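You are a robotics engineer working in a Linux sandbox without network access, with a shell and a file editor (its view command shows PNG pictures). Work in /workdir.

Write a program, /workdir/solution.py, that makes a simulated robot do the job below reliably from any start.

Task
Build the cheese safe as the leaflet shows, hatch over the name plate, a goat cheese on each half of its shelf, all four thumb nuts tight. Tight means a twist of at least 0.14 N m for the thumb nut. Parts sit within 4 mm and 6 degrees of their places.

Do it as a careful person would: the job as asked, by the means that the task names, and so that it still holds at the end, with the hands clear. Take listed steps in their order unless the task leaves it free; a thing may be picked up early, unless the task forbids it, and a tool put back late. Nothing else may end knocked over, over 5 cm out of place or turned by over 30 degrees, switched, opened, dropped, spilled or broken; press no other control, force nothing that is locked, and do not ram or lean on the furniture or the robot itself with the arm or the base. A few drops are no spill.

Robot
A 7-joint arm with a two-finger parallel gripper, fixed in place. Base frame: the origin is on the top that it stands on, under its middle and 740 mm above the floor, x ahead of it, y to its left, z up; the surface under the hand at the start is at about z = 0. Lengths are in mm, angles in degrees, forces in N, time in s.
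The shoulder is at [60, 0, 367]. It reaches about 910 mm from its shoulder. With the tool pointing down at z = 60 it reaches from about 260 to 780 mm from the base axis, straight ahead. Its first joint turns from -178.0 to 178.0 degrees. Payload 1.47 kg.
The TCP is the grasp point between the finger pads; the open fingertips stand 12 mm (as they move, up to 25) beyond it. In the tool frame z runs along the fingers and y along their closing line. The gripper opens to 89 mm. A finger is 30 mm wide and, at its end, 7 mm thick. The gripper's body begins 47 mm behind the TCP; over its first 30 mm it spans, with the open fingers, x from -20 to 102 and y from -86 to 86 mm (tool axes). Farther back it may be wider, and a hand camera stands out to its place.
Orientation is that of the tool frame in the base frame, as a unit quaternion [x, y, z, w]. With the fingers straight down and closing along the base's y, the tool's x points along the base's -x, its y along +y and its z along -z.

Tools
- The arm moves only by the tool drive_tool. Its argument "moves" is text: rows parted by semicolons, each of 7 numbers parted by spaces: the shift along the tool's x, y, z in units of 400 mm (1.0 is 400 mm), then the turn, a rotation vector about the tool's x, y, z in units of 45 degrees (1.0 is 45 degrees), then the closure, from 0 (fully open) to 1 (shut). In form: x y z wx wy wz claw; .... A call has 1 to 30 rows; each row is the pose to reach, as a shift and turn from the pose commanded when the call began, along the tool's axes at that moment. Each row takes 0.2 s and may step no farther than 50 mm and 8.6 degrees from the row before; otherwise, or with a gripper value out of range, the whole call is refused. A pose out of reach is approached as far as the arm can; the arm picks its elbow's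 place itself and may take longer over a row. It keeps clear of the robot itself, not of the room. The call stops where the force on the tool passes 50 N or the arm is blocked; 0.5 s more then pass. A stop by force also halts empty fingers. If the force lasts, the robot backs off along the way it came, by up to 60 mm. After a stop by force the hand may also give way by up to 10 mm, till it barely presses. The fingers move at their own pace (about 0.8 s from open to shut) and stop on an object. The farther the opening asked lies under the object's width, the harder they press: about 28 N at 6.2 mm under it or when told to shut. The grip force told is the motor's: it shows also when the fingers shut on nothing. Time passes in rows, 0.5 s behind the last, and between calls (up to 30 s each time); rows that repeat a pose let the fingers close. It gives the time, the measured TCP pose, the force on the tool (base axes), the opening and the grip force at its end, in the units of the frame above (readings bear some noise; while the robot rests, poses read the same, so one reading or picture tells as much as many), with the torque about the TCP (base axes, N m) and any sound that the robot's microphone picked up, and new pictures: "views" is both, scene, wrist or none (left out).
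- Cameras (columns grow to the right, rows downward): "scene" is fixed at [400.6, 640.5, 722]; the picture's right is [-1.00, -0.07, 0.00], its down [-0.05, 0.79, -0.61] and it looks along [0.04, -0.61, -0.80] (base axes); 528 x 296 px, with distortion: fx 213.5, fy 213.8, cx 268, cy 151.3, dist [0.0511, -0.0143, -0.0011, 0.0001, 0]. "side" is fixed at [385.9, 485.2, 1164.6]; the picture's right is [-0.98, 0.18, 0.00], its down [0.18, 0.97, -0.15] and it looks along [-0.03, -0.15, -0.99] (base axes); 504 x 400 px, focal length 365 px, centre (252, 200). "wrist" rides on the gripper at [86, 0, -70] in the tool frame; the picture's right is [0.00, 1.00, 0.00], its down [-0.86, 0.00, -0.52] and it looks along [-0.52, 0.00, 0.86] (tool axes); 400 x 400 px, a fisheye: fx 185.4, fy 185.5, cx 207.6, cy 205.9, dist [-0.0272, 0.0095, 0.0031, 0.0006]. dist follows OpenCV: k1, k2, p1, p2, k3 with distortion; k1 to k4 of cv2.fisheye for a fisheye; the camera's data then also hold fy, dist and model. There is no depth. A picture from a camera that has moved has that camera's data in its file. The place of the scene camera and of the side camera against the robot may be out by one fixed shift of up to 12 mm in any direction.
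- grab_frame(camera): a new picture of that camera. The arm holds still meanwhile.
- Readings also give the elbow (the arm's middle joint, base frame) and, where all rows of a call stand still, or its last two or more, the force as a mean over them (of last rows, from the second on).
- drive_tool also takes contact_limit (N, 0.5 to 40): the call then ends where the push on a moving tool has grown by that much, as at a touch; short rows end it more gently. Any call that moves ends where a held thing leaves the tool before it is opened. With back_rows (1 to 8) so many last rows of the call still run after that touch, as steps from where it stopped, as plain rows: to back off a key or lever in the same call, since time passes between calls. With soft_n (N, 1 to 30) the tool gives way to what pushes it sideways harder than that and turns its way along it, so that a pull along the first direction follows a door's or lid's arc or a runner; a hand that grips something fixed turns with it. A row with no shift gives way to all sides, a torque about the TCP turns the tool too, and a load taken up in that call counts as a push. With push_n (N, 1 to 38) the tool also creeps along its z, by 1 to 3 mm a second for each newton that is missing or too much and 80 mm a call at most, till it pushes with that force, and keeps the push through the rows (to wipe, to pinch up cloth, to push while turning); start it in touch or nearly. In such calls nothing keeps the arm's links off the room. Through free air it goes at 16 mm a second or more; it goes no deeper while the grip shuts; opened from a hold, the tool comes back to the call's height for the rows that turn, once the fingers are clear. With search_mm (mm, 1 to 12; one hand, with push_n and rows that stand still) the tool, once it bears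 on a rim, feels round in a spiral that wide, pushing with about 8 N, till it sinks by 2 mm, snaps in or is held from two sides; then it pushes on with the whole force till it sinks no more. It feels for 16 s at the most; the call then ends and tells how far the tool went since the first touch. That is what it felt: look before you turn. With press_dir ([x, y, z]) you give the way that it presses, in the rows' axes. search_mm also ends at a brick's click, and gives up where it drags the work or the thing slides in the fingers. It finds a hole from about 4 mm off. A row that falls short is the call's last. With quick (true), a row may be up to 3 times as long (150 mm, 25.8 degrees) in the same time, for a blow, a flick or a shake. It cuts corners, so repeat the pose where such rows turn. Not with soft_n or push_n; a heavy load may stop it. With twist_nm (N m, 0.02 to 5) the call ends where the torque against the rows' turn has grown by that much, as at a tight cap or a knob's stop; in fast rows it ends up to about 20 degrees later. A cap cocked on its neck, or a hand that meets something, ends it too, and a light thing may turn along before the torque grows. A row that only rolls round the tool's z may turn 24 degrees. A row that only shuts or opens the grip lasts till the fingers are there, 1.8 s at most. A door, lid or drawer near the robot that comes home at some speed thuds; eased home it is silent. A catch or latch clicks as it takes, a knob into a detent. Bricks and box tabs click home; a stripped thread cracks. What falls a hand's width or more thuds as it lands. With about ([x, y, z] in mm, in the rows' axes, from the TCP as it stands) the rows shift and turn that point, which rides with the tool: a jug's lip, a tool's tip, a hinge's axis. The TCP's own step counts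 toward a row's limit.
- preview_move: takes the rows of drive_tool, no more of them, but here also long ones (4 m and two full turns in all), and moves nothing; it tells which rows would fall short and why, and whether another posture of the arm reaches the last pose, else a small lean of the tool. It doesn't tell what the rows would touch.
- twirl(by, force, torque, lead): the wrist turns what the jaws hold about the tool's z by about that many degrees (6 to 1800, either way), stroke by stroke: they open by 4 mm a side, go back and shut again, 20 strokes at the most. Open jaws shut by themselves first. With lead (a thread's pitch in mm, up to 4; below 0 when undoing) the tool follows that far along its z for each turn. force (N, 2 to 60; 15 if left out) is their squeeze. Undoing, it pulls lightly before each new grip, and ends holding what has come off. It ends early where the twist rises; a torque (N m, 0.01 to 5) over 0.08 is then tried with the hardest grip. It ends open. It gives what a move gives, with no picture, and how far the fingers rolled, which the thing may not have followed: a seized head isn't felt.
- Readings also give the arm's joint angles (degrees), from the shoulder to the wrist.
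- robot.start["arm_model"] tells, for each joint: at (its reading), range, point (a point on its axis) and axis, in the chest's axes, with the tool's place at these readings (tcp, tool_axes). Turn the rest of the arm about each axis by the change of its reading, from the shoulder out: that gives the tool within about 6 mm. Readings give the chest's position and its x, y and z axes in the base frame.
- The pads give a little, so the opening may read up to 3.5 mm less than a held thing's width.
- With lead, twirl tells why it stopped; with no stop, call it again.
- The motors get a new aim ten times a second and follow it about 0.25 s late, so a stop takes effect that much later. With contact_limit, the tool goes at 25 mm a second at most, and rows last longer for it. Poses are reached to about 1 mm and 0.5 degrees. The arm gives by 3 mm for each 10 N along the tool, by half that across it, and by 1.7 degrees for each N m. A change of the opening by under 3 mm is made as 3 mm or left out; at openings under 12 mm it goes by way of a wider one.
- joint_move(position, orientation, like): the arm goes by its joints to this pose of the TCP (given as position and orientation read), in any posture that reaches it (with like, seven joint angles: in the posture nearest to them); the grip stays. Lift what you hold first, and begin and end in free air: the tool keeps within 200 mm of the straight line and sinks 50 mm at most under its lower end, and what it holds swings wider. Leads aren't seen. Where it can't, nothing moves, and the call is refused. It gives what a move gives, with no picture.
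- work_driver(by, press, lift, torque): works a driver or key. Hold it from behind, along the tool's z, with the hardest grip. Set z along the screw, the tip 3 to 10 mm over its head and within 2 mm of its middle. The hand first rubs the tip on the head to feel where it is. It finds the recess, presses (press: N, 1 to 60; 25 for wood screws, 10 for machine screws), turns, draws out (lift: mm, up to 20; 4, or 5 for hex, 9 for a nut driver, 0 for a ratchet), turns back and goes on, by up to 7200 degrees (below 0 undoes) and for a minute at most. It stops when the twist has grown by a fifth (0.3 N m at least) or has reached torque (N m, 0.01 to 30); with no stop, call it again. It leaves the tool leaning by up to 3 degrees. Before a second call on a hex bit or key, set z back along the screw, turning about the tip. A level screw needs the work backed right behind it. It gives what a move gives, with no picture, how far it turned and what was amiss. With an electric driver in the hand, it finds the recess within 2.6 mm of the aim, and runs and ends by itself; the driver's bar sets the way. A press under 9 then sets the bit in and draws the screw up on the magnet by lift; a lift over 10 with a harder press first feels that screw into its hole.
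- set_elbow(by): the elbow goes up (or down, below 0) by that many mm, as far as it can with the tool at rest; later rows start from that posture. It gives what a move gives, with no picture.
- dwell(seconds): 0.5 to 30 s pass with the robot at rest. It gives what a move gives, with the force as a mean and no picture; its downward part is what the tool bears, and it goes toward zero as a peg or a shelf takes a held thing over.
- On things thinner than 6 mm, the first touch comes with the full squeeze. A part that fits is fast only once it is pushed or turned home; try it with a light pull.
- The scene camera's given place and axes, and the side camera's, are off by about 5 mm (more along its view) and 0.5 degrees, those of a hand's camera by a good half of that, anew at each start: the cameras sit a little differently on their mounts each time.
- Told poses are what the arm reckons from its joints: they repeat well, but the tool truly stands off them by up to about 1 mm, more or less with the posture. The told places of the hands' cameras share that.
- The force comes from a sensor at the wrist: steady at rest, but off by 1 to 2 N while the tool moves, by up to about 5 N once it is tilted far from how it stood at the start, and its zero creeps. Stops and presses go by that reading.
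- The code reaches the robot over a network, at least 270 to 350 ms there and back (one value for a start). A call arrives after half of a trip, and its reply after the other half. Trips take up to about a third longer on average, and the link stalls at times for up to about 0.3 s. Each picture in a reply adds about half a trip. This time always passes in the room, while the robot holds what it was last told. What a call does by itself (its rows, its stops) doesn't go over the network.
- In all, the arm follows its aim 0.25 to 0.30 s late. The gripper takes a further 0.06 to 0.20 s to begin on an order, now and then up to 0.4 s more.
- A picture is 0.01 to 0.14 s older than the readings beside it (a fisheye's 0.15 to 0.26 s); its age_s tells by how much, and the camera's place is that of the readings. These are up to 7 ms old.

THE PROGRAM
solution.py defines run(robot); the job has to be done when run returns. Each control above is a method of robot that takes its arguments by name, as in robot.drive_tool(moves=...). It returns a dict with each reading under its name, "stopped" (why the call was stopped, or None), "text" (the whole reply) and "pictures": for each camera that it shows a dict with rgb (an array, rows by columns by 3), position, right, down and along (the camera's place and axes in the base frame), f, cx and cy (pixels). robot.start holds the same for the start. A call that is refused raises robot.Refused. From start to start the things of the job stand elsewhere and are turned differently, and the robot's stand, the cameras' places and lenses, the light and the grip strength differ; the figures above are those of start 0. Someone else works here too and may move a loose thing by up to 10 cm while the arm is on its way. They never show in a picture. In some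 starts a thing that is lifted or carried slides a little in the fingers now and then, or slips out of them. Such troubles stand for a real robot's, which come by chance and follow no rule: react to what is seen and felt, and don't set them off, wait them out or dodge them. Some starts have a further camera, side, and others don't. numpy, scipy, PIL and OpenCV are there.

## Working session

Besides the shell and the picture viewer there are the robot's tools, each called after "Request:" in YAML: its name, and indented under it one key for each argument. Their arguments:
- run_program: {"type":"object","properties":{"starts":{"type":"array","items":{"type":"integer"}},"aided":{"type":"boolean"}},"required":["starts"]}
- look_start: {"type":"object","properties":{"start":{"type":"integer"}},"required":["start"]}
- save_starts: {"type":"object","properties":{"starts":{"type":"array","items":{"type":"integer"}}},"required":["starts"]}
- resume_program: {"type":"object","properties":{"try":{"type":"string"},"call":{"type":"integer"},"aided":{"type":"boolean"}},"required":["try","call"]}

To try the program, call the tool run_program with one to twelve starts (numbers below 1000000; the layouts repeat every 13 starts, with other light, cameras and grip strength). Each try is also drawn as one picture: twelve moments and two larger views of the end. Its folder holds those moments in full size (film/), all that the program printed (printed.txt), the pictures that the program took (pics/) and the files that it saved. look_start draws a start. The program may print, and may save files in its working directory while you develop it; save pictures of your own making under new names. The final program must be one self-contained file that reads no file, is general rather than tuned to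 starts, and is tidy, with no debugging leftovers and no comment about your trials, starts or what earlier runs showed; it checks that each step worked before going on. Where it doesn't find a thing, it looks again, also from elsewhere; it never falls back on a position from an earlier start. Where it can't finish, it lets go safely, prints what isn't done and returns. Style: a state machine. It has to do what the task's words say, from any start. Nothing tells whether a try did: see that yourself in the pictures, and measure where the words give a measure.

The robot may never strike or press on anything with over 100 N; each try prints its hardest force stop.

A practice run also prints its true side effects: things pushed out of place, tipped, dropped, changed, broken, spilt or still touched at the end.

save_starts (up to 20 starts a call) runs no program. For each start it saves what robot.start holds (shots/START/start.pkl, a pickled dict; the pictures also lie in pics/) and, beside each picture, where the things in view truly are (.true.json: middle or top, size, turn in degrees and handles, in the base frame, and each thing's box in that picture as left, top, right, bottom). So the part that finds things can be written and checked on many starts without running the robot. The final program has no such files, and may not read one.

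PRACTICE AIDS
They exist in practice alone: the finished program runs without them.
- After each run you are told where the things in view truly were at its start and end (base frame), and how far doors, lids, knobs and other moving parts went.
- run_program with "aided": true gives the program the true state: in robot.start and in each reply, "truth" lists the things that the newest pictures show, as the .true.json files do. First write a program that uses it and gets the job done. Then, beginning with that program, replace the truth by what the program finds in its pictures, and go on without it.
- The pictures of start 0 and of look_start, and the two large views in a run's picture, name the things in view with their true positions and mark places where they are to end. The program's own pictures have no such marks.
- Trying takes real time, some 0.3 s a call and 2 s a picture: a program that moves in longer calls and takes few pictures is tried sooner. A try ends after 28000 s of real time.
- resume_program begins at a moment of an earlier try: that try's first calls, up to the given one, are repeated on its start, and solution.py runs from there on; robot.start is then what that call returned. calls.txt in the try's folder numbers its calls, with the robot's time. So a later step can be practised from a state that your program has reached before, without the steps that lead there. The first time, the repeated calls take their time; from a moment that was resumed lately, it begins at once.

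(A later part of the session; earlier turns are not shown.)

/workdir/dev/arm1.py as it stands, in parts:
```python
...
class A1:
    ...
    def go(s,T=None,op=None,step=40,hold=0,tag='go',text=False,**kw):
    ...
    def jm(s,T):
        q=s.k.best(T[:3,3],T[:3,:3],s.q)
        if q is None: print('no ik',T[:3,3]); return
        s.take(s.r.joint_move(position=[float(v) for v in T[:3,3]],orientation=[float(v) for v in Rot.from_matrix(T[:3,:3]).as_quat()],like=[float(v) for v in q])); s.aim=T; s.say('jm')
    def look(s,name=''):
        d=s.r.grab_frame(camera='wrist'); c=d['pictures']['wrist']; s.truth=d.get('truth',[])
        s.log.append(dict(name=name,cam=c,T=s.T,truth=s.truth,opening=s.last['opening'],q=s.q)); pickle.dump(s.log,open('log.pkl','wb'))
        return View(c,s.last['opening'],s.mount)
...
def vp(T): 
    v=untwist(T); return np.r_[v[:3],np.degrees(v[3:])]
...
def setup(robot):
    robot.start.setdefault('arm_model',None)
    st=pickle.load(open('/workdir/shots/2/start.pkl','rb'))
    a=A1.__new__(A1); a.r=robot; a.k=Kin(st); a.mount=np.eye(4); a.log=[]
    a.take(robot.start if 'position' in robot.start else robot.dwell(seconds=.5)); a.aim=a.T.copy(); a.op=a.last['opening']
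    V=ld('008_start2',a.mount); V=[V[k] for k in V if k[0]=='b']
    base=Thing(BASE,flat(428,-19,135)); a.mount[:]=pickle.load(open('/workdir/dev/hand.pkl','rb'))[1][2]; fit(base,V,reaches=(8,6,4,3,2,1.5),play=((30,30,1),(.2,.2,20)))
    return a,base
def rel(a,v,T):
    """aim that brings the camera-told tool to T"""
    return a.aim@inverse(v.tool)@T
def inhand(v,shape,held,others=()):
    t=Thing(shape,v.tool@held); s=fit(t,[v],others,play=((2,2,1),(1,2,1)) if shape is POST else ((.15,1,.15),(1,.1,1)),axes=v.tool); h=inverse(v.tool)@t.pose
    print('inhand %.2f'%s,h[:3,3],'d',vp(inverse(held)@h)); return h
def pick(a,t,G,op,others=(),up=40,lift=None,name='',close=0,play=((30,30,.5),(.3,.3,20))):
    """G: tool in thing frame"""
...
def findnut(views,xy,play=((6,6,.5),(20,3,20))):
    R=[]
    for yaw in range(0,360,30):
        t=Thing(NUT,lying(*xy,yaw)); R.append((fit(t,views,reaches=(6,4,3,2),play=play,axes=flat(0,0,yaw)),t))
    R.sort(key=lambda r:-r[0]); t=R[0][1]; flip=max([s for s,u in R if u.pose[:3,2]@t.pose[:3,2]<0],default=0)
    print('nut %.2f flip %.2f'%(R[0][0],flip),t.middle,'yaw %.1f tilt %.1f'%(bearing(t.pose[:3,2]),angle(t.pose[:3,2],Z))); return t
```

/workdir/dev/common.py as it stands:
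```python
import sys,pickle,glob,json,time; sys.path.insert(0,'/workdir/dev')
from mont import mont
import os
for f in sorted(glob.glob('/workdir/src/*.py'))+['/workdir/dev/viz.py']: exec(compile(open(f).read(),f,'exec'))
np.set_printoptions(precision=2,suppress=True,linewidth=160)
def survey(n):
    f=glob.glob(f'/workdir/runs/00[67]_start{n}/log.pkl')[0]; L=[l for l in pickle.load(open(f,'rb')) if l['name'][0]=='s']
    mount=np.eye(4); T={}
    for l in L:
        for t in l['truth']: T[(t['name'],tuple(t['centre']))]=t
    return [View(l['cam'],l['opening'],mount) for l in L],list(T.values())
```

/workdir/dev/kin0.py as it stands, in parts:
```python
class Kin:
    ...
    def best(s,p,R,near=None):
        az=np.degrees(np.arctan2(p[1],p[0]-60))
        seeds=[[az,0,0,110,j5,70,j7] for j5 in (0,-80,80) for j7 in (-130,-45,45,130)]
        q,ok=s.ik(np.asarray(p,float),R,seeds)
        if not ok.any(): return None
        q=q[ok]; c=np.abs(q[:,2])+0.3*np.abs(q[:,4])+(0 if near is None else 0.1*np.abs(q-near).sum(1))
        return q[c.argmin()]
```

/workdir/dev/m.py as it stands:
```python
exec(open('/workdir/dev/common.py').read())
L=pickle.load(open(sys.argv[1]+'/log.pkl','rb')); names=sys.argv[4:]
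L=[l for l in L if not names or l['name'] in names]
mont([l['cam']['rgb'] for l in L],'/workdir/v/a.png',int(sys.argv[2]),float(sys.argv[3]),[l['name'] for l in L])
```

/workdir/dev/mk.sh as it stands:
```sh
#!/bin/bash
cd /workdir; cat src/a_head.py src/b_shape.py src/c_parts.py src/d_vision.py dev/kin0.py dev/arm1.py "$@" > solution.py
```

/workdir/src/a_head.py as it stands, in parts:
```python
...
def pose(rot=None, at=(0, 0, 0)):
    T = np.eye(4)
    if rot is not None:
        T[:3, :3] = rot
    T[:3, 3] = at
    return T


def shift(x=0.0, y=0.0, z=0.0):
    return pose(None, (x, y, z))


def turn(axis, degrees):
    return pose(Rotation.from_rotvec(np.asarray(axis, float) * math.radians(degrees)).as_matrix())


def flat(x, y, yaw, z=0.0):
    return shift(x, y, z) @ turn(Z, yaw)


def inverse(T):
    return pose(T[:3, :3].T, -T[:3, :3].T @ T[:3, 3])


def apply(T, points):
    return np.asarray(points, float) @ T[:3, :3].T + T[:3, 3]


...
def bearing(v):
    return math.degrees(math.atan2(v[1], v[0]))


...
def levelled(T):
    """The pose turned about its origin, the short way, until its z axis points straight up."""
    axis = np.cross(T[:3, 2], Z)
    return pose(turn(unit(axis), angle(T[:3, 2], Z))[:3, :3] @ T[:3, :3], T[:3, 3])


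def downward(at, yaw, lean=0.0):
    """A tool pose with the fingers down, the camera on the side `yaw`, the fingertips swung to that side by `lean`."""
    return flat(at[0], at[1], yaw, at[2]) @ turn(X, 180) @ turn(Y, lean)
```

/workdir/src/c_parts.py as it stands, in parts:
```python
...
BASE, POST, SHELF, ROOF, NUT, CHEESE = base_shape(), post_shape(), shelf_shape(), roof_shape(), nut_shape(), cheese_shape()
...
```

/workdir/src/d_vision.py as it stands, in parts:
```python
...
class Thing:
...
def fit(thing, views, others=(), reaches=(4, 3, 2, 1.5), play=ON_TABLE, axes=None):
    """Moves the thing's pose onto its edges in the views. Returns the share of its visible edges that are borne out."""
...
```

Request:
resume_program:
  try: "010_start2"
  call: 97

```text
start 2: the program ran to its end; ended at 247 s after 49 calls; force stops 0; side effects: none; picture: runs/013_start2/film.png
truly, at the start (base frame, mm): slate base middle [428.0, -19.0, 92.0], turned 135.0 degrees; grooved post middle [523.0, 100.0, 73.0], turned -20.0 degrees; grooved post middle [529.0, 237.0, 73.0], turned 19.0 degrees; grooved post middle [508.0, 308.0, 73.0], turned -36.0 degrees; grooved post middle [246.0, 483.0, 73.0], turned 3.0 degrees; short screen middle [410.0, 226.0, 39.0], turned -135.0 degrees; short screen middle [382.0, 255.0, 39.0], turned -135.0 degrees; short screen middle [353.0, 283.0, 39.0], turned -135.0 degrees; short screen middle [325.0, 311.0, 39.0], turned -135.0 degrees; long screen middle [297.0, 339.0, 39.0], turned -135.0 degrees; long screen middle [269.0, 368.0, 39.0], turned -135.0 degrees; sliding hatch middle [240.0, 396.0, 93.0], turned -135.0 degrees; divided shelf middle [797.0, -116.0, 17.0], turned 134.0 degrees; goat cheese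 middle [665.0, -50.0, 15.0], turned 51.0 degrees; goat cheese middle [737.0, 50.0, 21.0], turned -15.0 degrees; notched roof middle [613.0, -244.0, 22.0], turned 161.0 degrees
truly, at the end (base frame, mm): slate base middle [428.0, -19.0, 92.0], turned 135.0 degrees; grooved post middle [535.0, -38.0, 93.0], turned 135.0 degrees; grooved post middle [408.0, 87.0, 93.0], turned -135.0 degrees; grooved post middle [320.0, 0.0, 93.0], turned -45.0 degrees; grooved post middle [448.0, -126.0, 93.0], turned 45.0 degrees; short screen middle [410.0, 226.0, 39.0], turned -135.0 degrees; short screen middle [382.0, 255.0, 39.0], turned -135.0 degrees; short screen middle [353.0, 283.0, 39.0], turned -135.0 degrees; short screen middle [325.0, 311.0, 39.0], turned -135.0 degrees; long screen middle [297.0, 339.0, 39.0], turned -135.0 degrees; long screen middle [269.0, 368.0, 39.0], turned -135.0 degrees; sliding hatch middle [240.0, 396.0, 93.0], turned -135.0 degrees; divided shelf middle [797.0, -116.0, 17.0], turned 134.0 degrees; goat cheese middle [665.0, -50.0, 15.0], turned 50.0 degrees; goat cheese middle [737.0, 50.0, 21.0], turned -15.0 degrees; notched roof middle [621.0, -303.0, 22.0], turned 160.0 degrees
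0.0] op 69.7 0.1 
go [666.  -48.4  93.8] err [-0.46  0.13 -0.17] [-0.1  0.1 -0.2] F [0.6, -0.1, 0.1] M [0.0, 0.1, -0.01] op 69.7 0.2 
go [666.9 -48.7 194.2] err [ 0.44 -0.17  0.23] [-0.1  0.1 -0.2] F [0.5, 0.0, 0.1] M [-0.02, 0.08, 0.0] op 69.7 0.0 
jm [ 612.7 -244.4  260.1] err [-0.3 -0.4  0.1] [0.2 0.1 0.1] F [0.5, 0.0, 0.1] M [-0.02, 0.09, -0.01] op 69.7 0.1 
jm [ 613.1 -244.3  259.7] err [ 0.1 -0.3 -0.3] [0.1 0.1 0. ] F [0.5, 0.0, 0.0] M [-0.02, 0.09, 0.0] op 69.7 0.1 
go [ 612.9 -243.9   85.6] err [-0.1  0.1 -0.4] [0.1 0.1 0.1] F [0.1, 0.0, -0.3] M [-0.02, 0.03, 0.0] op 34.8 0.1 
fit 0.49842672253933573 roof [ 614.44 -242.58   -0.02] yaw 160.89 tilt 0.07
go [ 614.8 -243.7   46.7] err [ 0.1  -0.48  0.61] [-0.2 -0.2  0.1] F [0.5, -0.1, 0.3] M [0.01, 0.08, 0.0] op 34.8 0.0 
go [ 614.8 -243.4   46.7] err [ 0.1  -0.18  0.61] [-0.2 -0.1  0.1] F [0.5, -0.1, 0.2] M [0.01, 0.1, -0.01] op 0.0 22.7 
go [ 614.4 -243.3   76.4] err [-0.3  -0.08  0.31] [-0.2 -0.1  0.1] F [0.4, 0.0, 0.1] M [-0.01, 0.08, -0.01] op 0.0 22.4 
inhand 0.11 [ 0.06 -0.37 46.44] d [ 0.02  0.2  -0.02  0.49 -0.01 -0.03]
[   0.06   -0.37   46.44    0.07 -179.71    0.26]
go [ 614.9 -243.3  296.3] err [ 0.2  -0.08  0.21] [-0.3 -0.1  0.1] F [0.4, -0.1, 0.4] M [0.01, 0.08, 0.0] op 0.0 22.5 
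jm [428.  -18.  256.5] err [ 0.19  0.03 -0.01] [-0.1  0.1  0.1] F [0.3, 0.0, 0.0] M [0.0, 0.06, 0.0] op 0.0 22.5 
go [427.7 -17.5 235.9] err [-0.11  0.53  0.39] [-0.2 -0.   0. ] F [0.4, 0.1, 0.3] M [-0.02, 0.07, 0.01] op 0.0 22.7 
inhand 0.16 [ 0.03 -0.6  46.44] d [ 0.02 -0.23  0.01 -0.92 -0.03 -0.07]
go [428.6 -19.  232.8] err [-0.14 -0.05  0.62] [ 0.2 -0.3  0.1] F [0.4, 0.0, 0.3] M [-0.02, 0.07, 0.0] op 0.0 23.0 
go [428.5 -18.9 231.7] err [-0.24  0.05  0.22] [ 0.2 -0.3  0.1] F [0.5, 0.0, 0.3] M [-0.01, 0.08, 0.0] op 0.0 22.3 
go [428.6 -18.8 230.8] err [-0.14  0.15  0.02] [ 0.2 -0.3  0.1] F [0.5, -0.1, 0.4] M [0.0, 0.08, -0.01] op 0.0 22.5 
go [428.6 -18.8 230.8] err [-0.14  0.15  0.72] [ 0.2 -0.3  0.1] F [0.6, -0.1, 0.4] M [0.0, 0.09, 0.0] op 0.0 22.6 
go [428.6 -18.9 229.8] err [-0.14  0.05  0.42] [ 0.2 -0.3  0.1] F [0.4, -0.1, 0.2] M [0.0, 0.07, 0.0] op 0.0 22.3 
go [428.5 -19.  228.6] err [-0.24 -0.05 -0.08] [ 0.2 -0.3  0.1] F [0.4, 0.0, 0.4] M [-0.01, 0.06, 0.0] op 0.0 22.9 
go [428.5 -19.  228.6] err [-0.24 -0.05  0.62] [ 0.2 -0.3  0.1] F [0.4, -0.1, 0.3] M [0.0, 0.07, 0.0] op 0.0 22.8 
go [428.5 -18.7 227.5] err [-0.24  0.25  0.22] [ 0.2 -0.3  0.1] F [0.3, 0.1, 0.4] M [-0.02, 0.06, -0.01] op 0.0 22.8
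```

```bash
cd /workdir && head -24 runs/013_start2/printed.txt | cut -c1-170 && python dev/m.py runs/013_start2 4 1 c0 c1 c2 c3 r0 r1 r2 r3
```

```text
jm [319.9   1.6 249.8] err [-0.32  0.25  0.21] [ 0.   0.  -0.1] F [0.6, 0.0, 0.4] M [-0.01, 0.08, -0.01] op 50.5 0.2 
go [320.3   1.4 169.6] err [-0.21  0.37  0.01] [-0.1 -0.  -0.3] F [0.3, -0.1, 0.0] M [0.01, 0.06, -0.01] op 50.5 0.0 
go [320.3   0.9 169.7] err [-0.21 -0.13  0.11] [ 0.   0.  -0.3] F [0.0, -1.4, 0.1] M [0.02, 0.06, 0.0] op 30.0 27.9 
go [320.3   0.9 169.7] err [-0.21 -0.13  0.11] [ 0.   0.  -0.3] F [0.3, -0.2, 0.0] M [0.02, 0.05, -0.01] op 50.5 0.1 
go [320.4   0.8 269.6] err [-0.11 -0.23  0.01] [ 0.1  0.2 -0.3] F [0.5, -0.2, 0.1] M [0.01, 0.09, 0.0] op 50.5 0.1 
jm [665.7 -50.  250.2] err [0.7 0.  0.2] [-0.1 -0.2  0.1] F [0.7, 0.1, 0.3] M [-0.03, 0.1, -0.01] op 50.5 0.1 
go [664.3 -49.6  89.8] err [-0.7  0.4 -0.2] [-0.1 -0.2  0.2] F [0.6, 0.1, -0.1] M [-0.03, 0.1, -0.01] op 70.5 0.0 
0.7208475243141609 cheese [665.72 -47.83   0.22] yaw 0.00 tilt 0.00
go [666.6 -47.7  24. ] err [0.14 0.83 0.03] [-0.3  0.2 -0.1] F [0.6, -0.1, -0.1] M [0.0, 0.11, 0.0] op 70.5 0.1 
go [666.5 -47.9  24.1] err [0.04 0.63 0.13] [-0.3  0.2 -0.1] F [0.6, -0.1, 0.1] M [0.0, 0.1, -0.01] op 58.3 0.0 
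go [666.5 -47.9  24.1] err [0.04 0.63 0.13] [-0.3  0.2 -0.1] F [0.6, -0.2, 0.0] M [0.01, 0.1, 0.0] op 58.3 0.0 
go [666.5 -47.9  24.1] err [0.04 0.63 0.13] [-0.3  0.2 -0.1] F [0.7, -0.2, 0.0] M [0.02, 0.11, -0.01] op 54.3 0.1 
go [666.5 -47.9  24.1] err [0.04 0.63 0.13] [-0.3  0.2 -0.1] F [0.7, -0.1, 0.1] M [0.01, 0.11, 0.0] op 54.3 0.0 
go [666.5 -47.9  24.1] err [0.04 0.63 0.13] [-0.3  0.2 -0.1] F [0.6, -0.1, 0.0] M [0.0, 0.1, 0.0] op 51.6 0.0 
go [666.5 -47.9  24.1] err [0.04 0.63 0.13] [-0.3  0.2 -0.1] F [0.5, -0.1, 0.1] M [0.01, 0.09, 0.0] op 51.6 0.0 
go [666.5 -48.   24.1] err [0.04 0.53 0.13] [-0.3  0.2 -0.1] F [0.6, -0.3, 0.1] M [-0.01, 0.1, 0.0] op 48.9 1.3 
go [666.5 -48.   24.1] err [0.04 0.53 0.13] [-0.3  0.2 -0.1] F [0.6, -0.4, 0.2] M [0.0, 0.1, 0.0] op 48.9 1.2 
go [666.9 -48.4  54.1] err [0.44 0.13 0.13] [-0.1 -0.1 -0.2] F [0.4, -0.1, -0.6] M [0.0, 0.07, 0.0] op 48.9 0.9 
go [666.7 -48.4  53.7] err [ 0.24  0.13 -0.27] [-0.1 -0.1 -0.2] F [0.5, -0.1, -0.5] M [-0.01, 0.1, 0.0] op 48.9 0.9 
go [666.7 -48.5  23.9] err [ 0.24  0.03 -0.07] [-0.1  0.4 -0.2] F [0.5, 0.1, 0.3] M [-0.03, 0.1, 0.0] op 57.5 0.2 
go [666.6 -48.5  24.4] err [0.14 0.03 0.43] [-0.1  0.2 -0.2] F [0.6, -0.2, -0.1] M [0.03, 0.09, 0.0] op 69.7 0.1 
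go [666.  -48.4  93.8] err [-0.46  0.13 -0.17] [-0.1  0.1 -0.2] F [0.6, -0.1, 0.1] M [0.0, 0.1, -0.01] op 69.7 0.2 
go [666.9 -48.7 194.2] err [ 0.44 -0.17  0.23] [-0.1  0.1 -0.2] F [0.5, 0.0, 0.1] M [-0.02, 0.08, 0.0] op 69.7 0.0 
jm [ 612.7 -244.4  260.1] err [-0.3 -0.4  0.1] [0.2 0.1 0.1] F [0.5, 0.0, 0.1] M [-0.02, 0.09, -0.01] op 69.7 0.1 
```

View /workdir/v/a.png

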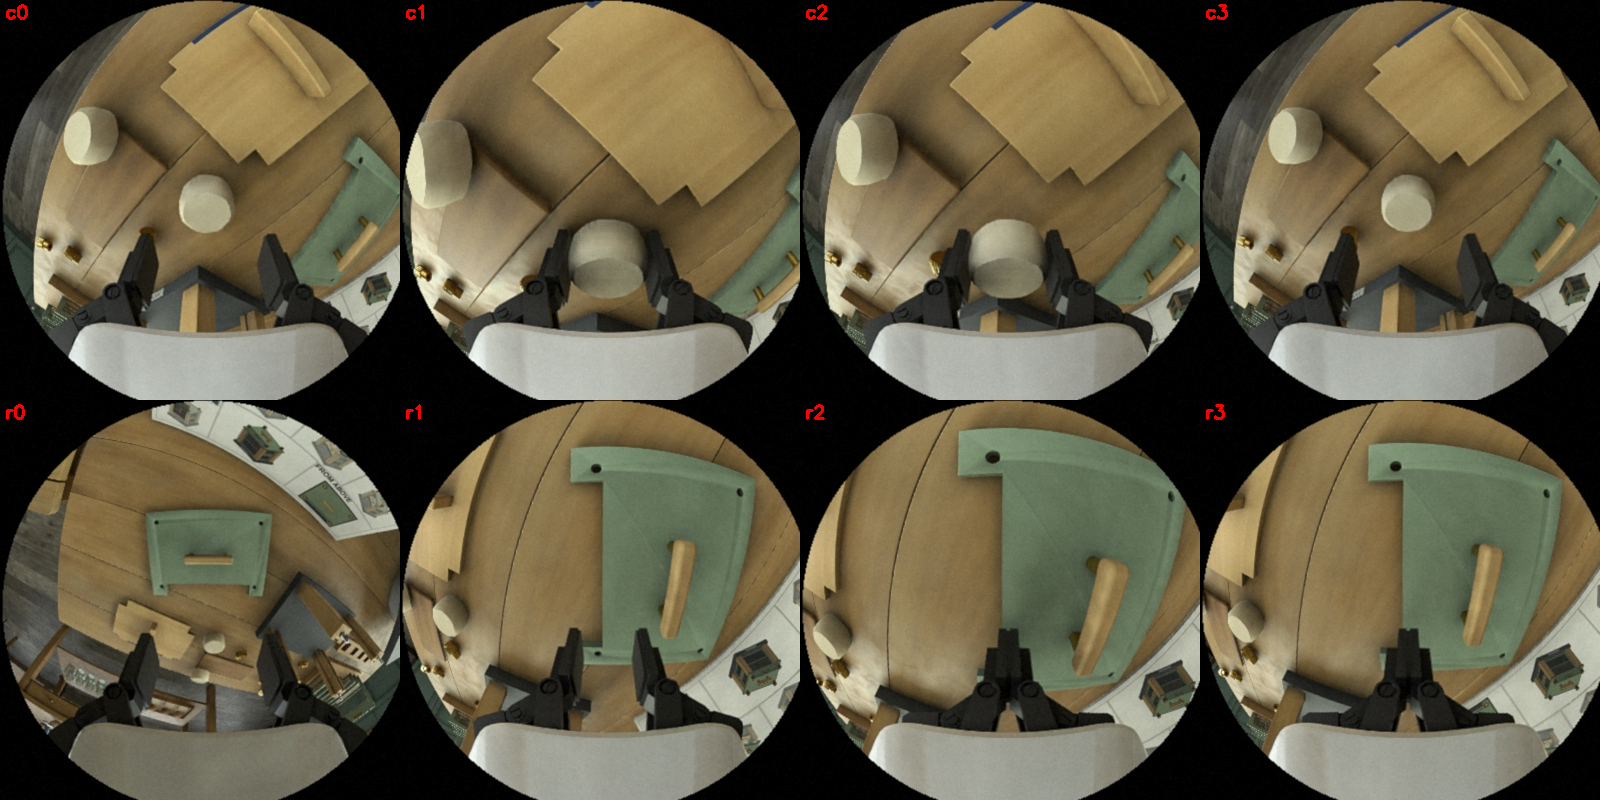

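```bash
cd /workdir
cat > dev/e7.py <<'E'
def run(robot):
    a,base=setup(robot)
    a.go(shift(0,0,40)@a.aim)
    t=Thing(ROOF,flat(621,-303,160))
    for yaw in (180,0):
        G=downward((0,0,46),yaw); T=t.pose@G; T[2,3]=260
        if a.k.best(T[:3,3],T[:3,:3]) is not None: break
    held=pick(a,t,G,35,name='r',lift=30)
    print(vp(held))
    a.go(shift(0,0,220)@a.aim)
    slot=base.pose@shift(0,0,165)
    a.jm(shift(0,0,45)@slot@inverse(held)); a.go(shift(0,0,24)@slot@inverse(held)); v=a.look('r4'); held=inhand(v,ROOF,held)
    a.go(rel(a,v,shift(0,0,21)@slot@inverse(held)))
    for i in range(7): a.go(shift(0,0,-.7)@a.aim,hold=2)
    a.look('r5')
E
dev/mk.sh dev/e7.py
```

```text
(no output)
```

Request:
resume_program:
  try: "013_start2"
  call: 146

```text
start 2: the program ran to its end; ended at 283 s after 24 calls; force stops 0; side effects: safe roof is still touched; picture: runs/014_start2/film.png
truly, at the start (base frame, mm): slate base middle [428.0, -19.0, 92.0], turned 135.0 degrees; grooved post middle [523.0, 100.0, 73.0], turned -20.0 degrees; grooved post middle [529.0, 237.0, 73.0], turned 19.0 degrees; grooved post middle [508.0, 308.0, 73.0], turned -36.0 degrees; grooved post middle [246.0, 483.0, 73.0], turned 3.0 degrees; short screen middle [410.0, 226.0, 39.0], turned -135.0 degrees; short screen middle [382.0, 255.0, 39.0], turned -135.0 degrees; short screen middle [353.0, 283.0, 39.0], turned -135.0 degrees; short screen middle [325.0, 311.0, 39.0], turned -135.0 degrees; long screen middle [297.0, 339.0, 39.0], turned -135.0 degrees; long screen middle [269.0, 368.0, 39.0], turned -135.0 degrees; sliding hatch middle [240.0, 396.0, 93.0], turned -135.0 degrees; divided shelf middle [797.0, -116.0, 17.0], turned 134.0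 degrees; goat cheese middle [665.0, -50.0, 15.0], turned 51.0 degrees; goat cheese middle [737.0, 50.0, 21.0], turned -15.0 degrees; notched roof middle [613.0, -244.0, 22.0], turned 161.0 degrees
truly, at the end (base frame, mm): slate base middle [428.0, -19.0, 92.0], turned 135.0 degrees; grooved post middle [535.0, -38.0, 93.0], turned 135.0 degrees; grooved post middle [408.0, 87.0, 93.0], turned -135.0 degrees; grooved post middle [320.0, 0.0, 93.0], turned -45.0 degrees; grooved post middle [448.0, -126.0, 93.0], turned 45.0 degrees; short screen middle [410.0, 226.0, 39.0], turned -135.0 degrees; short screen middle [382.0, 255.0, 39.0], turned -135.0 degrees; short screen middle [353.0, 283.0, 39.0], turned -135.0 degrees; short screen middle [325.0, 311.0, 39.0], turned -135.0 degrees; long screen middle [297.0, 339.0, 39.0], turned -135.0 degrees; long screen middle [269.0, 368.0, 39.0], turned -135.0 degrees; sliding hatch middle [240.0, 396.0, 93.0], turned -135.0 degrees; divided shelf middle [797.0, -116.0, 17.0], turned 134.0 degrees; goat cheese middle [665.0, -50.0, 15.0], turned 50.0 degrees; goat cheese middle [737.0, 50.0, 21.0], turned -15.0 degrees; notched roof middle [428.0, -20.0, 204.0], turned 135.0 degrees
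go [428.6 -19.2 267.1] err [ 0.3 -0.4 -0.4] [0. 0. 0.] F [0.2, 0.0, 0.0] M [-0.01, 0.04, -0.01] op 0.0 23.1 
jm [ 621.3 -303.8  259.1] err [ 0.3 -0.8 -0.9] [-0.3  0.1 -0. ] F [0.5, 0.1, 0.0] M [-0.04, 0.08, 0.0] op 0.0 22.3 
jm [ 621.4 -302.8  260.5] err [0.4 0.2 0.5] [-0.1 -0.1 -0.1] F [0.3, -0.2, 0.3] M [0.01, 0.05, 0.0] op 0.0 22.7 
go [ 620.8 -302.7   85.8] err [-0.2  0.3 -0.2] [-0.  -0.1  0. ] F [0.2, 0.0, 0.1] M [-0.01, 0.06, 0.01] op 34.8 0.0 
fit 0.8774561715354009 roof [ 621.6  -300.89    0.29] yaw 160.58 tilt 0.15
go [ 621.7 -302.1   45.5] err [ 0.03 -0.09 -0.39] [-0.  -0.2 -0. ] F [0.3, -0.1, 0.3] M [0.0, 0.07, 0.01] op 34.8 0.1 
go [ 621.7 -302.    45.8] err [ 0.03  0.01 -0.09] [-0.  -0.2 -0. ] F [0.4, 0.1, 0.6] M [-0.03, 0.13, 0.03] op 14.0 27.6 
go [ 621.3 -301.6   75.3] err [-0.37  0.41 -0.59] [-0.  -0.2 -0. ] F [0.2, 0.1, -1.9] M [0.01, 0.05, 0.0] op 14.0 27.6 
inhand 0.81 [-0.23 -0.04 45.46] d [ 0.23  0.48 -0.1   0.08 -0.04  0.06]
[  -0.23   -0.04   45.46   -0.15 -179.93    0.13]
go [ 621.5 -302.   295.2] err [-0.17  0.01 -0.69] [-0.  -0.2 -0. ] F [0.2, 0.0, -1.8] M [0.0, 0.02, 0.0] op 14.0 27.9 
jm [428.3 -17.3 255.9] err [0.14 0.52 0.37] [-0.1  0.   0. ] F [0.3, -0.1, -1.7] M [0.02, 0.04, 0.01] op 14.0 28.1 
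go [428.2 -17.2 235. ] err [0.04 0.62 0.47] [-0.1  0.   0. ] F [0.3, 0.2, -1.7] M [-0.04, 0.04, 0.0] op 14.0 28.1 
inhand 0.79 [-0.36 -0.   45.52] d [ 0.13  0.04 -0.06  0.01 -0.03  0.05]
go [428.4 -19.5 232.2] err [-0.04 -0.2   0.89] [-0.1  0.1  0. ] F [0.8, 0.1, -1.5] M [-0.02, 0.11, 0.0] op 14.0 27.4 
go [428.3 -19.3 231.4] err [-0.14 -0.    0.79] [-0.1  0.1  0. ] F [0.2, 0.0, -1.8] M [-0.01, 0.04, 0.0] op 14.0 27.7 
go [428.1 -19.5 230.2] err [-0.34 -0.2   0.29] [-0.1  0.1  0. ] F [0.3, 0.1, -1.7] M [-0.01, 0.04, 0.0] op 14.0 27.5 
go [428.1 -19.5 229.7] err [-0.34 -0.2   0.49] [-0.1  0.1  0. ] F [0.3, 0.1, -1.7] M [-0.03, 0.06, 0.0] op 14.0 27.6 
go [428.3 -19.5 228.9] err [-0.14 -0.2   0.39] [-0.1  0.1  0. ] F [0.2, 0.1, -1.7] M [-0.03, 0.04, 0.01] op 14.0 28.1 
go [428.1 -19.6 228.3] err [-0.34 -0.3   0.49] [-0.1  0.1  0. ] F [0.2, 0.1, -1.7] M [-0.03, 0.04, -0.01] op 14.0 27.4 
go [427.9 -19.4 227.9] err [-0.54 -0.1   0.79] [-0.1  0.1  0. ] F [0.2, 0.1, -1.7] M [-0.02, 0.03, -0.01] op 14.0 27.4 
go [428.1 -19.4 227.2] err [-0.34 -0.1   0.79] [-0.1  0.1  0. ] F [0.4, 0.2, -1.6] M [-0.04, 0.07, -0.01] op 14.0 27.8
```

```bash
cd /workdir && cat > dev/e8.py <<'E'
def run(robot):
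    a,base=setup(robot)
    a.go(shift(0,0,-19)@a.aim,step=3,contact_limit=5); a.go(op=35); a.go(shift(0,0,70)@a.aim); v=a.look('r')
    roof=Thing(ROOF,base.pose@shift(0,0,165)); print(fit(roof,[v],play=((2,2,2),(1,1,1))),vp(inverse(base.pose)@roof.pose))
    xy=(572.5,157); W=[]
    a.jm(downward((*xy,260),-48)); a.go(downward((*xy,170),-48)); W.append(a.look('n0')); a.go(downward((*xy,260),-48))
    a.jm(downward((*xy,260),42)); a.go(downward((*xy,110),42),op=40); W.append(a.look('n1'))
    n=findnut(W,xy); yaw=bearing(n.pose[:3,2])
    head=apply(n.pose,(0,0,20))
    G=downward((0,0,0),yaw,-35); G[:3,3]=head-G[:3,:3]@(6,0,15)
    print('G',G[:3,3],G[:3,2])
    a.go(G@shift(0,0,-40),step=15); W.append(a.look('n2')); print(fit(n,W,play=((3,3,.5),(20,3,20)),axes=flat(0,0,yaw)),n.middle)
    head=apply(n.pose,(0,0,20)); G[:3,3]=head-G[:3,:3]@(6,0,15)
    a.go(rel(a,W[-1],G),step=10,contact_limit=8); a.go(op=0); v=a.look('n3'); held=inverse(v.tool)@n.pose
    a.go(shift(0,0,100)@a.aim); v=a.look('n4')
    t=Thing(NUT,v.tool@held); print(fit(t,[v],play=((2,.3,2),(2,6,2)),axes=v.tool),vp(inverse(n.pose)@v.tool@inverse(v.tool)@n.pose),vp(inverse(held)@inverse(v.tool)@t.pose))
    pickle.dump(held,open('held.pkl','wb'))
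    up=levelled(a.aim@held); up[:3,3]=(600,200,60)
    a.go(shift(0,0,60)@a.aim); a.go(shift(0,0,60)@up@inverse(held)); a.go(up@inverse(held)); a.look('n5')
    up[2,3]=3; a.go(up@inverse(held),step=15); a.look('n6')
    for i in range(7):
        a.go(shift(0,0,-.7)@a.aim,hold=2)
        if a.last['force'][2]>2: break
    a.go(op=40); a.look('n7'); a.go(a.aim@shift(0,0,-40)); a.look('n8')
E
dev/mk.sh dev/e8.py
```

```text
(no output)
```

Request:
resume_program:
  try: "014_start2"
  call: 170

```text
start 2: the program ran to its end; ended at 335 s after 35 calls; force stops 0; side effects: none; picture: runs/015_start2/film.png
truly, at the start (base frame, mm): slate base middle [428.0, -19.0, 92.0], turned 135.0 degrees; grooved post middle [523.0, 100.0, 73.0], turned -20.0 degrees; grooved post middle [529.0, 237.0, 73.0], turned 19.0 degrees; grooved post middle [508.0, 308.0, 73.0], turned -36.0 degrees; grooved post middle [246.0, 483.0, 73.0], turned 3.0 degrees; short screen middle [410.0, 226.0, 39.0], turned -135.0 degrees; short screen middle [382.0, 255.0, 39.0], turned -135.0 degrees; short screen middle [353.0, 283.0, 39.0], turned -135.0 degrees; short screen middle [325.0, 311.0, 39.0], turned -135.0 degrees; long screen middle [297.0, 339.0, 39.0], turned -135.0 degrees; long screen middle [269.0, 368.0, 39.0], turned -135.0 degrees; sliding hatch middle [240.0, 396.0, 93.0], turned -135.0 degrees; divided shelf middle [797.0, -116.0, 17.0], turned 134.0 degrees; goat cheese middle [665.0, -50.0, 15.0], turned 51.0 degrees; goat cheese middle [737.0, 50.0, 21.0], turned -15.0 degrees; notched roof middle [613.0, -244.0, 22.0], turned 161.0 degrees
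truly, at the end (base frame, mm): slate base middle [428.0, -19.0, 92.0], turned 135.0 degrees; grooved post middle [535.0, -38.0, 93.0], turned 135.0 degrees; grooved post middle [407.0, 88.0, 93.0], turned -135.0 degrees; grooved post middle [320.0, 0.0, 93.0], turned -45.0 degrees; grooved post middle [449.0, -126.0, 93.0], turned 45.0 degrees; short screen middle [410.0, 226.0, 39.0], turned -135.0 degrees; short screen middle [382.0, 255.0, 39.0], turned -135.0 degrees; short screen middle [353.0, 283.0, 39.0], turned -135.0 degrees; short screen middle [325.0, 311.0, 39.0], turned -135.0 degrees; long screen middle [297.0, 339.0, 39.0], turned -135.0 degrees; long screen middle [269.0, 368.0, 39.0], turned -135.0 degrees; sliding hatch middle [240.0, 396.0, 93.0], turned -135.0 degrees; divided shelf middle [797.0, -116.0, 17.0], turned 134.0 degrees; goat cheese middle [665.0, -50.0, 15.0], turned 50.0 degrees; goat cheese middle [737.0, 50.0, 21.0], turned -15.0 degrees; notched roof middle [429.0, -19.0, 187.0], turned 135.0 degrees
err [ 0.4  0.2 -0.1] [-0.1 -0.   0.1] F [0.3, 0.0, 0.2] M [-0.02, 0.07, -0.01] op 35.1 0.1 
go [573.4 157.1 110.5] err [0.9 0.1 0.5] [-0.1 -0.   0.2] F [0.7, 0.2, 0.5] M [-0.05, 0.1, -0.01] op 40.5 0.1 
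nut 0.61 flip 0.49 [571.46 157.8    9.59] yaw 44.9 tilt 87.5
G [578.33 164.63  25.57] [-0.41 -0.4  -0.82]
go [594.4 180.8  58.5] err [-0.19 -0.01  0.16] [-0.2 -0.1 -0.1] F [0.5, -0.1, 0.0] M [0.01, 0.07, -0.03] op 40.5 0.1 
0.5661366381337591 [571.7  157.72  10.13]
go [580.2 165.8  28.7] err [0.9  1.4  2.66] [-0.2  0.2 -0.1] F [0.3, 1.7, 4.1] M [0.03, 0.06, -0.03] op 40.5 0.7 
go [581.6 164.3  29.5] err [ 2.3  -0.1   3.46] [-0.1 -0.   0. ] F [1.7, 0.2, 5.3] M [-0.07, 0.08, -0.02] op 19.7 27.4 
go [579.9 164.7 126.9] err [0.6  0.3  0.86] [-0.   0.1  0. ] F [0.5, 0.0, 0.1] M [-0.02, 0.07, -0.03] op 0.0 21.5 stopped in row 3: the held thing left the tool; the commande
0.0 [ 0.  0. -0.  0. -0.  0.] [ 0.  0. -0.  0. -0. -0.]
go [579.6 164.8 187.2] err [-0.3  0.1  0.3] [ 0.  -0.1 -0. ] F [0.2, 0.1, -0.5] M [-0.06, 0.06, 0.01] op 0.0 21.5 
go [587.2 186.  148.1] err [-0.21 -0.47  0.72] [-0.3 -0.2  0. ] F [0.4, -0.1, 0.0] M [-0.02, 0.04, 0.0] op 0.0 21.4 
go [588.7 187.7 115.2] err [ 1.29  1.23 27.82] [-0.1  0.2 -0. ] F [0.3, 0.3, 0.0] M [-0.03, 0.04, -0.01] op 0.0 21.4 stopped in row 2: the arm was blocked (forearm on something 
go [589.  188.7 128.4] err [ 1.59  2.23 98.02] [-0.3  0.5 -0.2] F [0.4, 0.4, 0.0] M [-0.04, 0.04, -0.01] op 0.0 21.9 stopped in row 2: the arm was blocked (forearm on something 
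go [589.  188.7 128.2] err [0.  0.  0.5] [0. 0. 0.] F [0.6, 0.4, 0.0] M [-0.04, 0.06, 0.0] op 0.0 21.1 
go [588.9 188.6 127. ] err [-0.1 -0.1  0. ] [0. 0. 0.] F [0.4, 0.3, 0.0] M [-0.04, 0.04, -0.02] op 0.0 21.9 
go [589.  188.7 126.1] err [ 0.   0.  -0.2] [0. 0. 0.] F [0.3, 0.1, 0.0] M [-0.02, 0.03, 0.0] op 0.0 21.5 
go [588.9 188.7 126.1] err [-0.1  0.   0.5] [0. 0. 0.] F [0.3, 0.1, 0.0] M [-0.02, 0.04, -0.01] op 0.0 21.3 
go [589.  188.6 125.2] err [ 0.  -0.1  0.3] [0. 0. 0.] F [0.2, 0.4, 0.0] M [-0.05, 0.04, -0.04] op 0.0 21.5 
go [588.9 188.6 125.2] err [-0.1 -0.1  1. ] [0. 0. 0.] F [0.1, 0.3, 0.0] M [-0.05, 0.04, -0.03] op 0.0 21.1 
go [589.  188.7 123.8] err [0.  0.  0.3] [0. 0. 0.] F [0.3, 0.3, 0.0] M [-0.05, 0.04, -0.02] op 0.0 21.3 
go [588.9 188.7 123.8] err [-0.1  0.   0.3] [0. 0. 0.] F [0.2, 0.3, 0.0] M [-0.04, 0.04, -0.02] op 40.0 0.0 
go [565.5 167.7 149.2] err [-0.22 -0.27  0.63] [-0.1 -0.  -0. ] F [0.4, 0.2, 0.1] M [-0.05, 0.07, 0.01] op 40.0 0.0
```

```bash
cd /workdir && head -8 runs/015_start2/printed.txt | cut -c1-200; python dev/m.py runs/015_start2 4 1 r n0 n1 n2 n3 n4 n5 n8
```

```text
go [428.2 -19.  207.9] err [ 0.2  0.4 -0.2] [0. 0. 0.] F [0.8, 0.3, 0.5] M [-0.02, 0.04, 0.0] op 14.3 0.7 
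go [428.1 -19.  207.8] err [ 0.1  0.4 -0.3] [0. 0. 0.] F [0.2, 0.0, 0.3] M [-0.02, 0.05, 0.0] op 35.1 0.0 
go [427.8 -18.9 277.3] err [-0.2  0.5 -0.8] [ 0.   0.1 -0.1] F [0.1, 0.1, -0.1] M [-0.03, 0.05, 0.0] op 35.1 0.0 
0.8218661203526704 [ -0.35  -0.24 165.08   0.37   0.48  -0.26]
jm [572.3 156.  260.1] err [-0.2 -1.   0.1] [ 0. -0.  0.] F [0.6, 0.1, 0.1] M [-0.04, 0.09, -0.01] op 35.1 0.0 
go [572.9 156.9 169.5] err [ 0.4 -0.1 -0.5] [ 0. -0.  0.] F [0.4, -0.1, 0.0] M [0.0, 0.08, 0.0] op 35.1 0.0 
go [572.2 157.  259.6] err [-0.3  0.  -0.4] [ 0. -0.  0.] F [0.2, 0.2, -0.1] M [-0.05, 0.05, -0.01] op 35.1 0.1 
jm [572.9 157.2 259.9] err [ 0.4  0.2 -0.1] [-0.1 -0.   0.1] F [0.3, 0.0, 0.2] M [-0.02, 0.07, -0.01] op 35.1 0.1 
```

View /workdir/v/a.png

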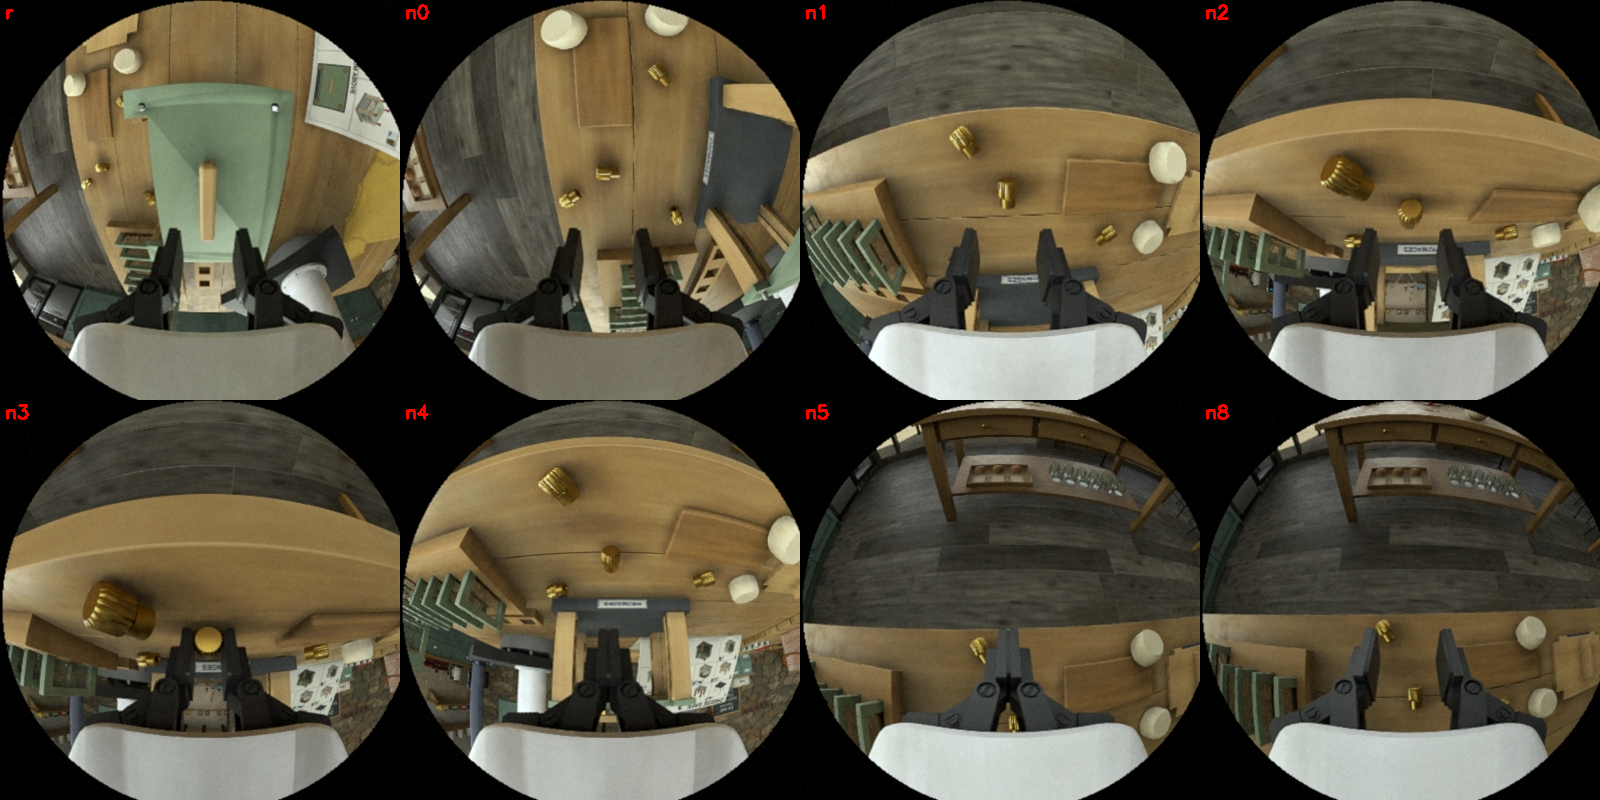

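```bash
cd /workdir && cat > dev/e8.py <<'E'
def run(robot):
    a,base=setup(robot)
    a.go(shift(0,0,150)@a.aim)
    xy=(572.5,157); W=[]
    a.jm(downward((*xy,260),42)); a.go(downward((*xy,110),42),op=40); W.append(a.look('n1'))
    n=findnut(W,xy); yaw=bearing(n.pose[:3,2])
    head=apply(n.pose,(0,0,20))
    G=downward((0,0,0),yaw,-35); G[:3,3]=head-G[:3,:3]@(9,0,18)
    a.go(G@shift(0,0,-40),step=15); W.append(a.look('n2')); print(fit(n,W,play=((3,3,.5),(20,3,20)),axes=flat(0,0,yaw)),n.middle)
    head=apply(n.pose,(0,0,20)); G[:3,3]=head-G[:3,:3]@(9,0,18)
    a.go(rel(a,W[-1],G),step=10,contact_limit=8); a.go(op=0); v=a.look('n3'); held=inverse(v.tool)@n.pose
    a.go(shift(0,0,15)@a.aim,step=4); v=a.look('n4')
    if a.last['opening']<5: return
    a.go(shift(0,0,85)@a.aim,step=20); v=a.look('n4b')
    if a.last['opening']<5: return
    pickle.dump(held,open('held.pkl','wb'))
    up=levelled(a.aim@held); up=turn(Z,-85)@up; up[:3,3]=(640,160,60)
    a.go(shift(0,0,160)@a.aim); a.jm(shift(0,0,160)@up@inverse(held)); a.go(up@inverse(held)); a.look('n5')
    up[2,3]=3; a.go(up@inverse(held),step=15); a.look('n6')
    for i in range(7):
        a.go(shift(0,0,-.7)@a.aim,hold=2)
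        if a.last['force'][2]>2: break
    a.go(op=40); a.look('n7'); a.go(a.aim@shift(0,0,-40)); a.look('n8')
E
dev/mk.sh dev/e8.py
```

```text
(no output)
```

Request:
resume_program:
  try: "015_start2"
  call: 205

```text
start 2: the program ran to its end; ended at 352 s after 11 calls; force stops 0; side effects: none; picture: runs/016_start2/film.png
truly, at the start (base frame, mm): slate base middle [428.0, -19.0, 92.0], turned 135.0 degrees; grooved post middle [523.0, 100.0, 73.0], turned -20.0 degrees; grooved post middle [529.0, 237.0, 73.0], turned 19.0 degrees; grooved post middle [508.0, 308.0, 73.0], turned -36.0 degrees; grooved post middle [246.0, 483.0, 73.0], turned 3.0 degrees; short screen middle [410.0, 226.0, 39.0], turned -135.0 degrees; short screen middle [382.0, 255.0, 39.0], turned -135.0 degrees; short screen middle [353.0, 283.0, 39.0], turned -135.0 degrees; short screen middle [325.0, 311.0, 39.0], turned -135.0 degrees; long screen middle [297.0, 339.0, 39.0], turned -135.0 degrees; long screen middle [269.0, 368.0, 39.0], turned -135.0 degrees; sliding hatch middle [240.0, 396.0, 93.0], turned -135.0 degrees; divided shelf middle [797.0, -116.0, 17.0], turned 134.0 degrees; goat cheese middle [665.0, -50.0, 15.0], turned 51.0 degrees; goat cheese middle [737.0, 50.0, 21.0], turned -15.0 degrees; notched roof middle [613.0, -244.0, 22.0], turned 161.0 degrees
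truly, at the end (base frame, mm): slate base middle [428.0, -19.0, 92.0], turned 135.0 degrees; grooved post middle [535.0, -39.0, 93.0], turned 135.0 degrees; grooved post middle [408.0, 88.0, 93.0], turned -135.0 degrees; grooved post middle [320.0, 0.0, 93.0], turned -45.0 degrees; grooved post middle [448.0, -126.0, 93.0], turned 45.0 degrees; short screen middle [410.0, 226.0, 39.0], turned -135.0 degrees; short screen middle [382.0, 255.0, 39.0], turned -135.0 degrees; short screen middle [353.0, 283.0, 39.0], turned -135.0 degrees; short screen middle [325.0, 311.0, 39.0], turned -135.0 degrees; long screen middle [297.0, 339.0, 39.0], turned -135.0 degrees; long screen middle [269.0, 368.0, 39.0], turned -135.0 degrees; sliding hatch middle [240.0, 396.0, 93.0], turned -135.0 degrees; divided shelf middle [797.0, -116.0, 17.0], turned 134.0 degrees; goat cheese middle [665.0, -50.0, 15.0], turned 50.0 degrees; goat cheese middle [737.0, 50.0, 21.0], turned -15.0 degrees; notched roof middle [429.0, -19.0, 187.0], turned 135.0 degrees
go [567.4 170.3 291.8] err [0.2 0.6 0.4] [-0.  -0.2 -0.1] F [0.5, 0.2, 0.3] M [-0.05, 0.05, 0.0] op 40.0 0.0 
jm [572.3 157.  260.3] err [-0.2  0.   0.3] [ 0.  -0.1  0.1] F [0.4, -0.1, 0.0] M [0.0, 0.08, 0.0] op 40.0 0.1 
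go [573.7 157.3 110.9] err [1.2 0.3 0.9] [ 0.  -0.   0.1] F [0.5, 0.0, 0.8] M [-0.01, 0.06, -0.02] op 40.0 0.0 
nut 0.00 flip 0.00 [572.5 157.    9. ] yaw 0.0 tilt 90.0
go [604.2 156.4  61.4] err [-0.2  -0.6  -0.27] [ 0.  -0.1  0.1] F [0.3, 0.2, 0.0] M [-0.03, 0.04, 0.02] op 40.0 0.0 
0.0007929321278065449 [572.5  157.14   9.  ]
go [582.1 157.3  29.1] err [0.04 0.11 0.1 ] [-0. -0.  0.] F [0.3, 0.0, 0.2] M [-0.01, 0.04, -0.01] op 40.0 0.1 
go [581.9 157.4  29. ] err [-0.16  0.21 -0.  ] [-0. -0.  0.] F [0.4, 0.0, 0.2] M [-0.01, 0.04, -0.01] op 0.0 21.9 
go [582.  157.5  43.7] err [-0.06  0.31 -0.3 ] [-0. -0.  0.] F [0.5, 0.1, 0.1] M [-0.02, 0.07, 0.0] op 0.0 21.0
```

```bash
cd /workdir && python dev/m.py runs/016_start2 4 1 n1 n2 n3 n4
```

```text
(no output)
```

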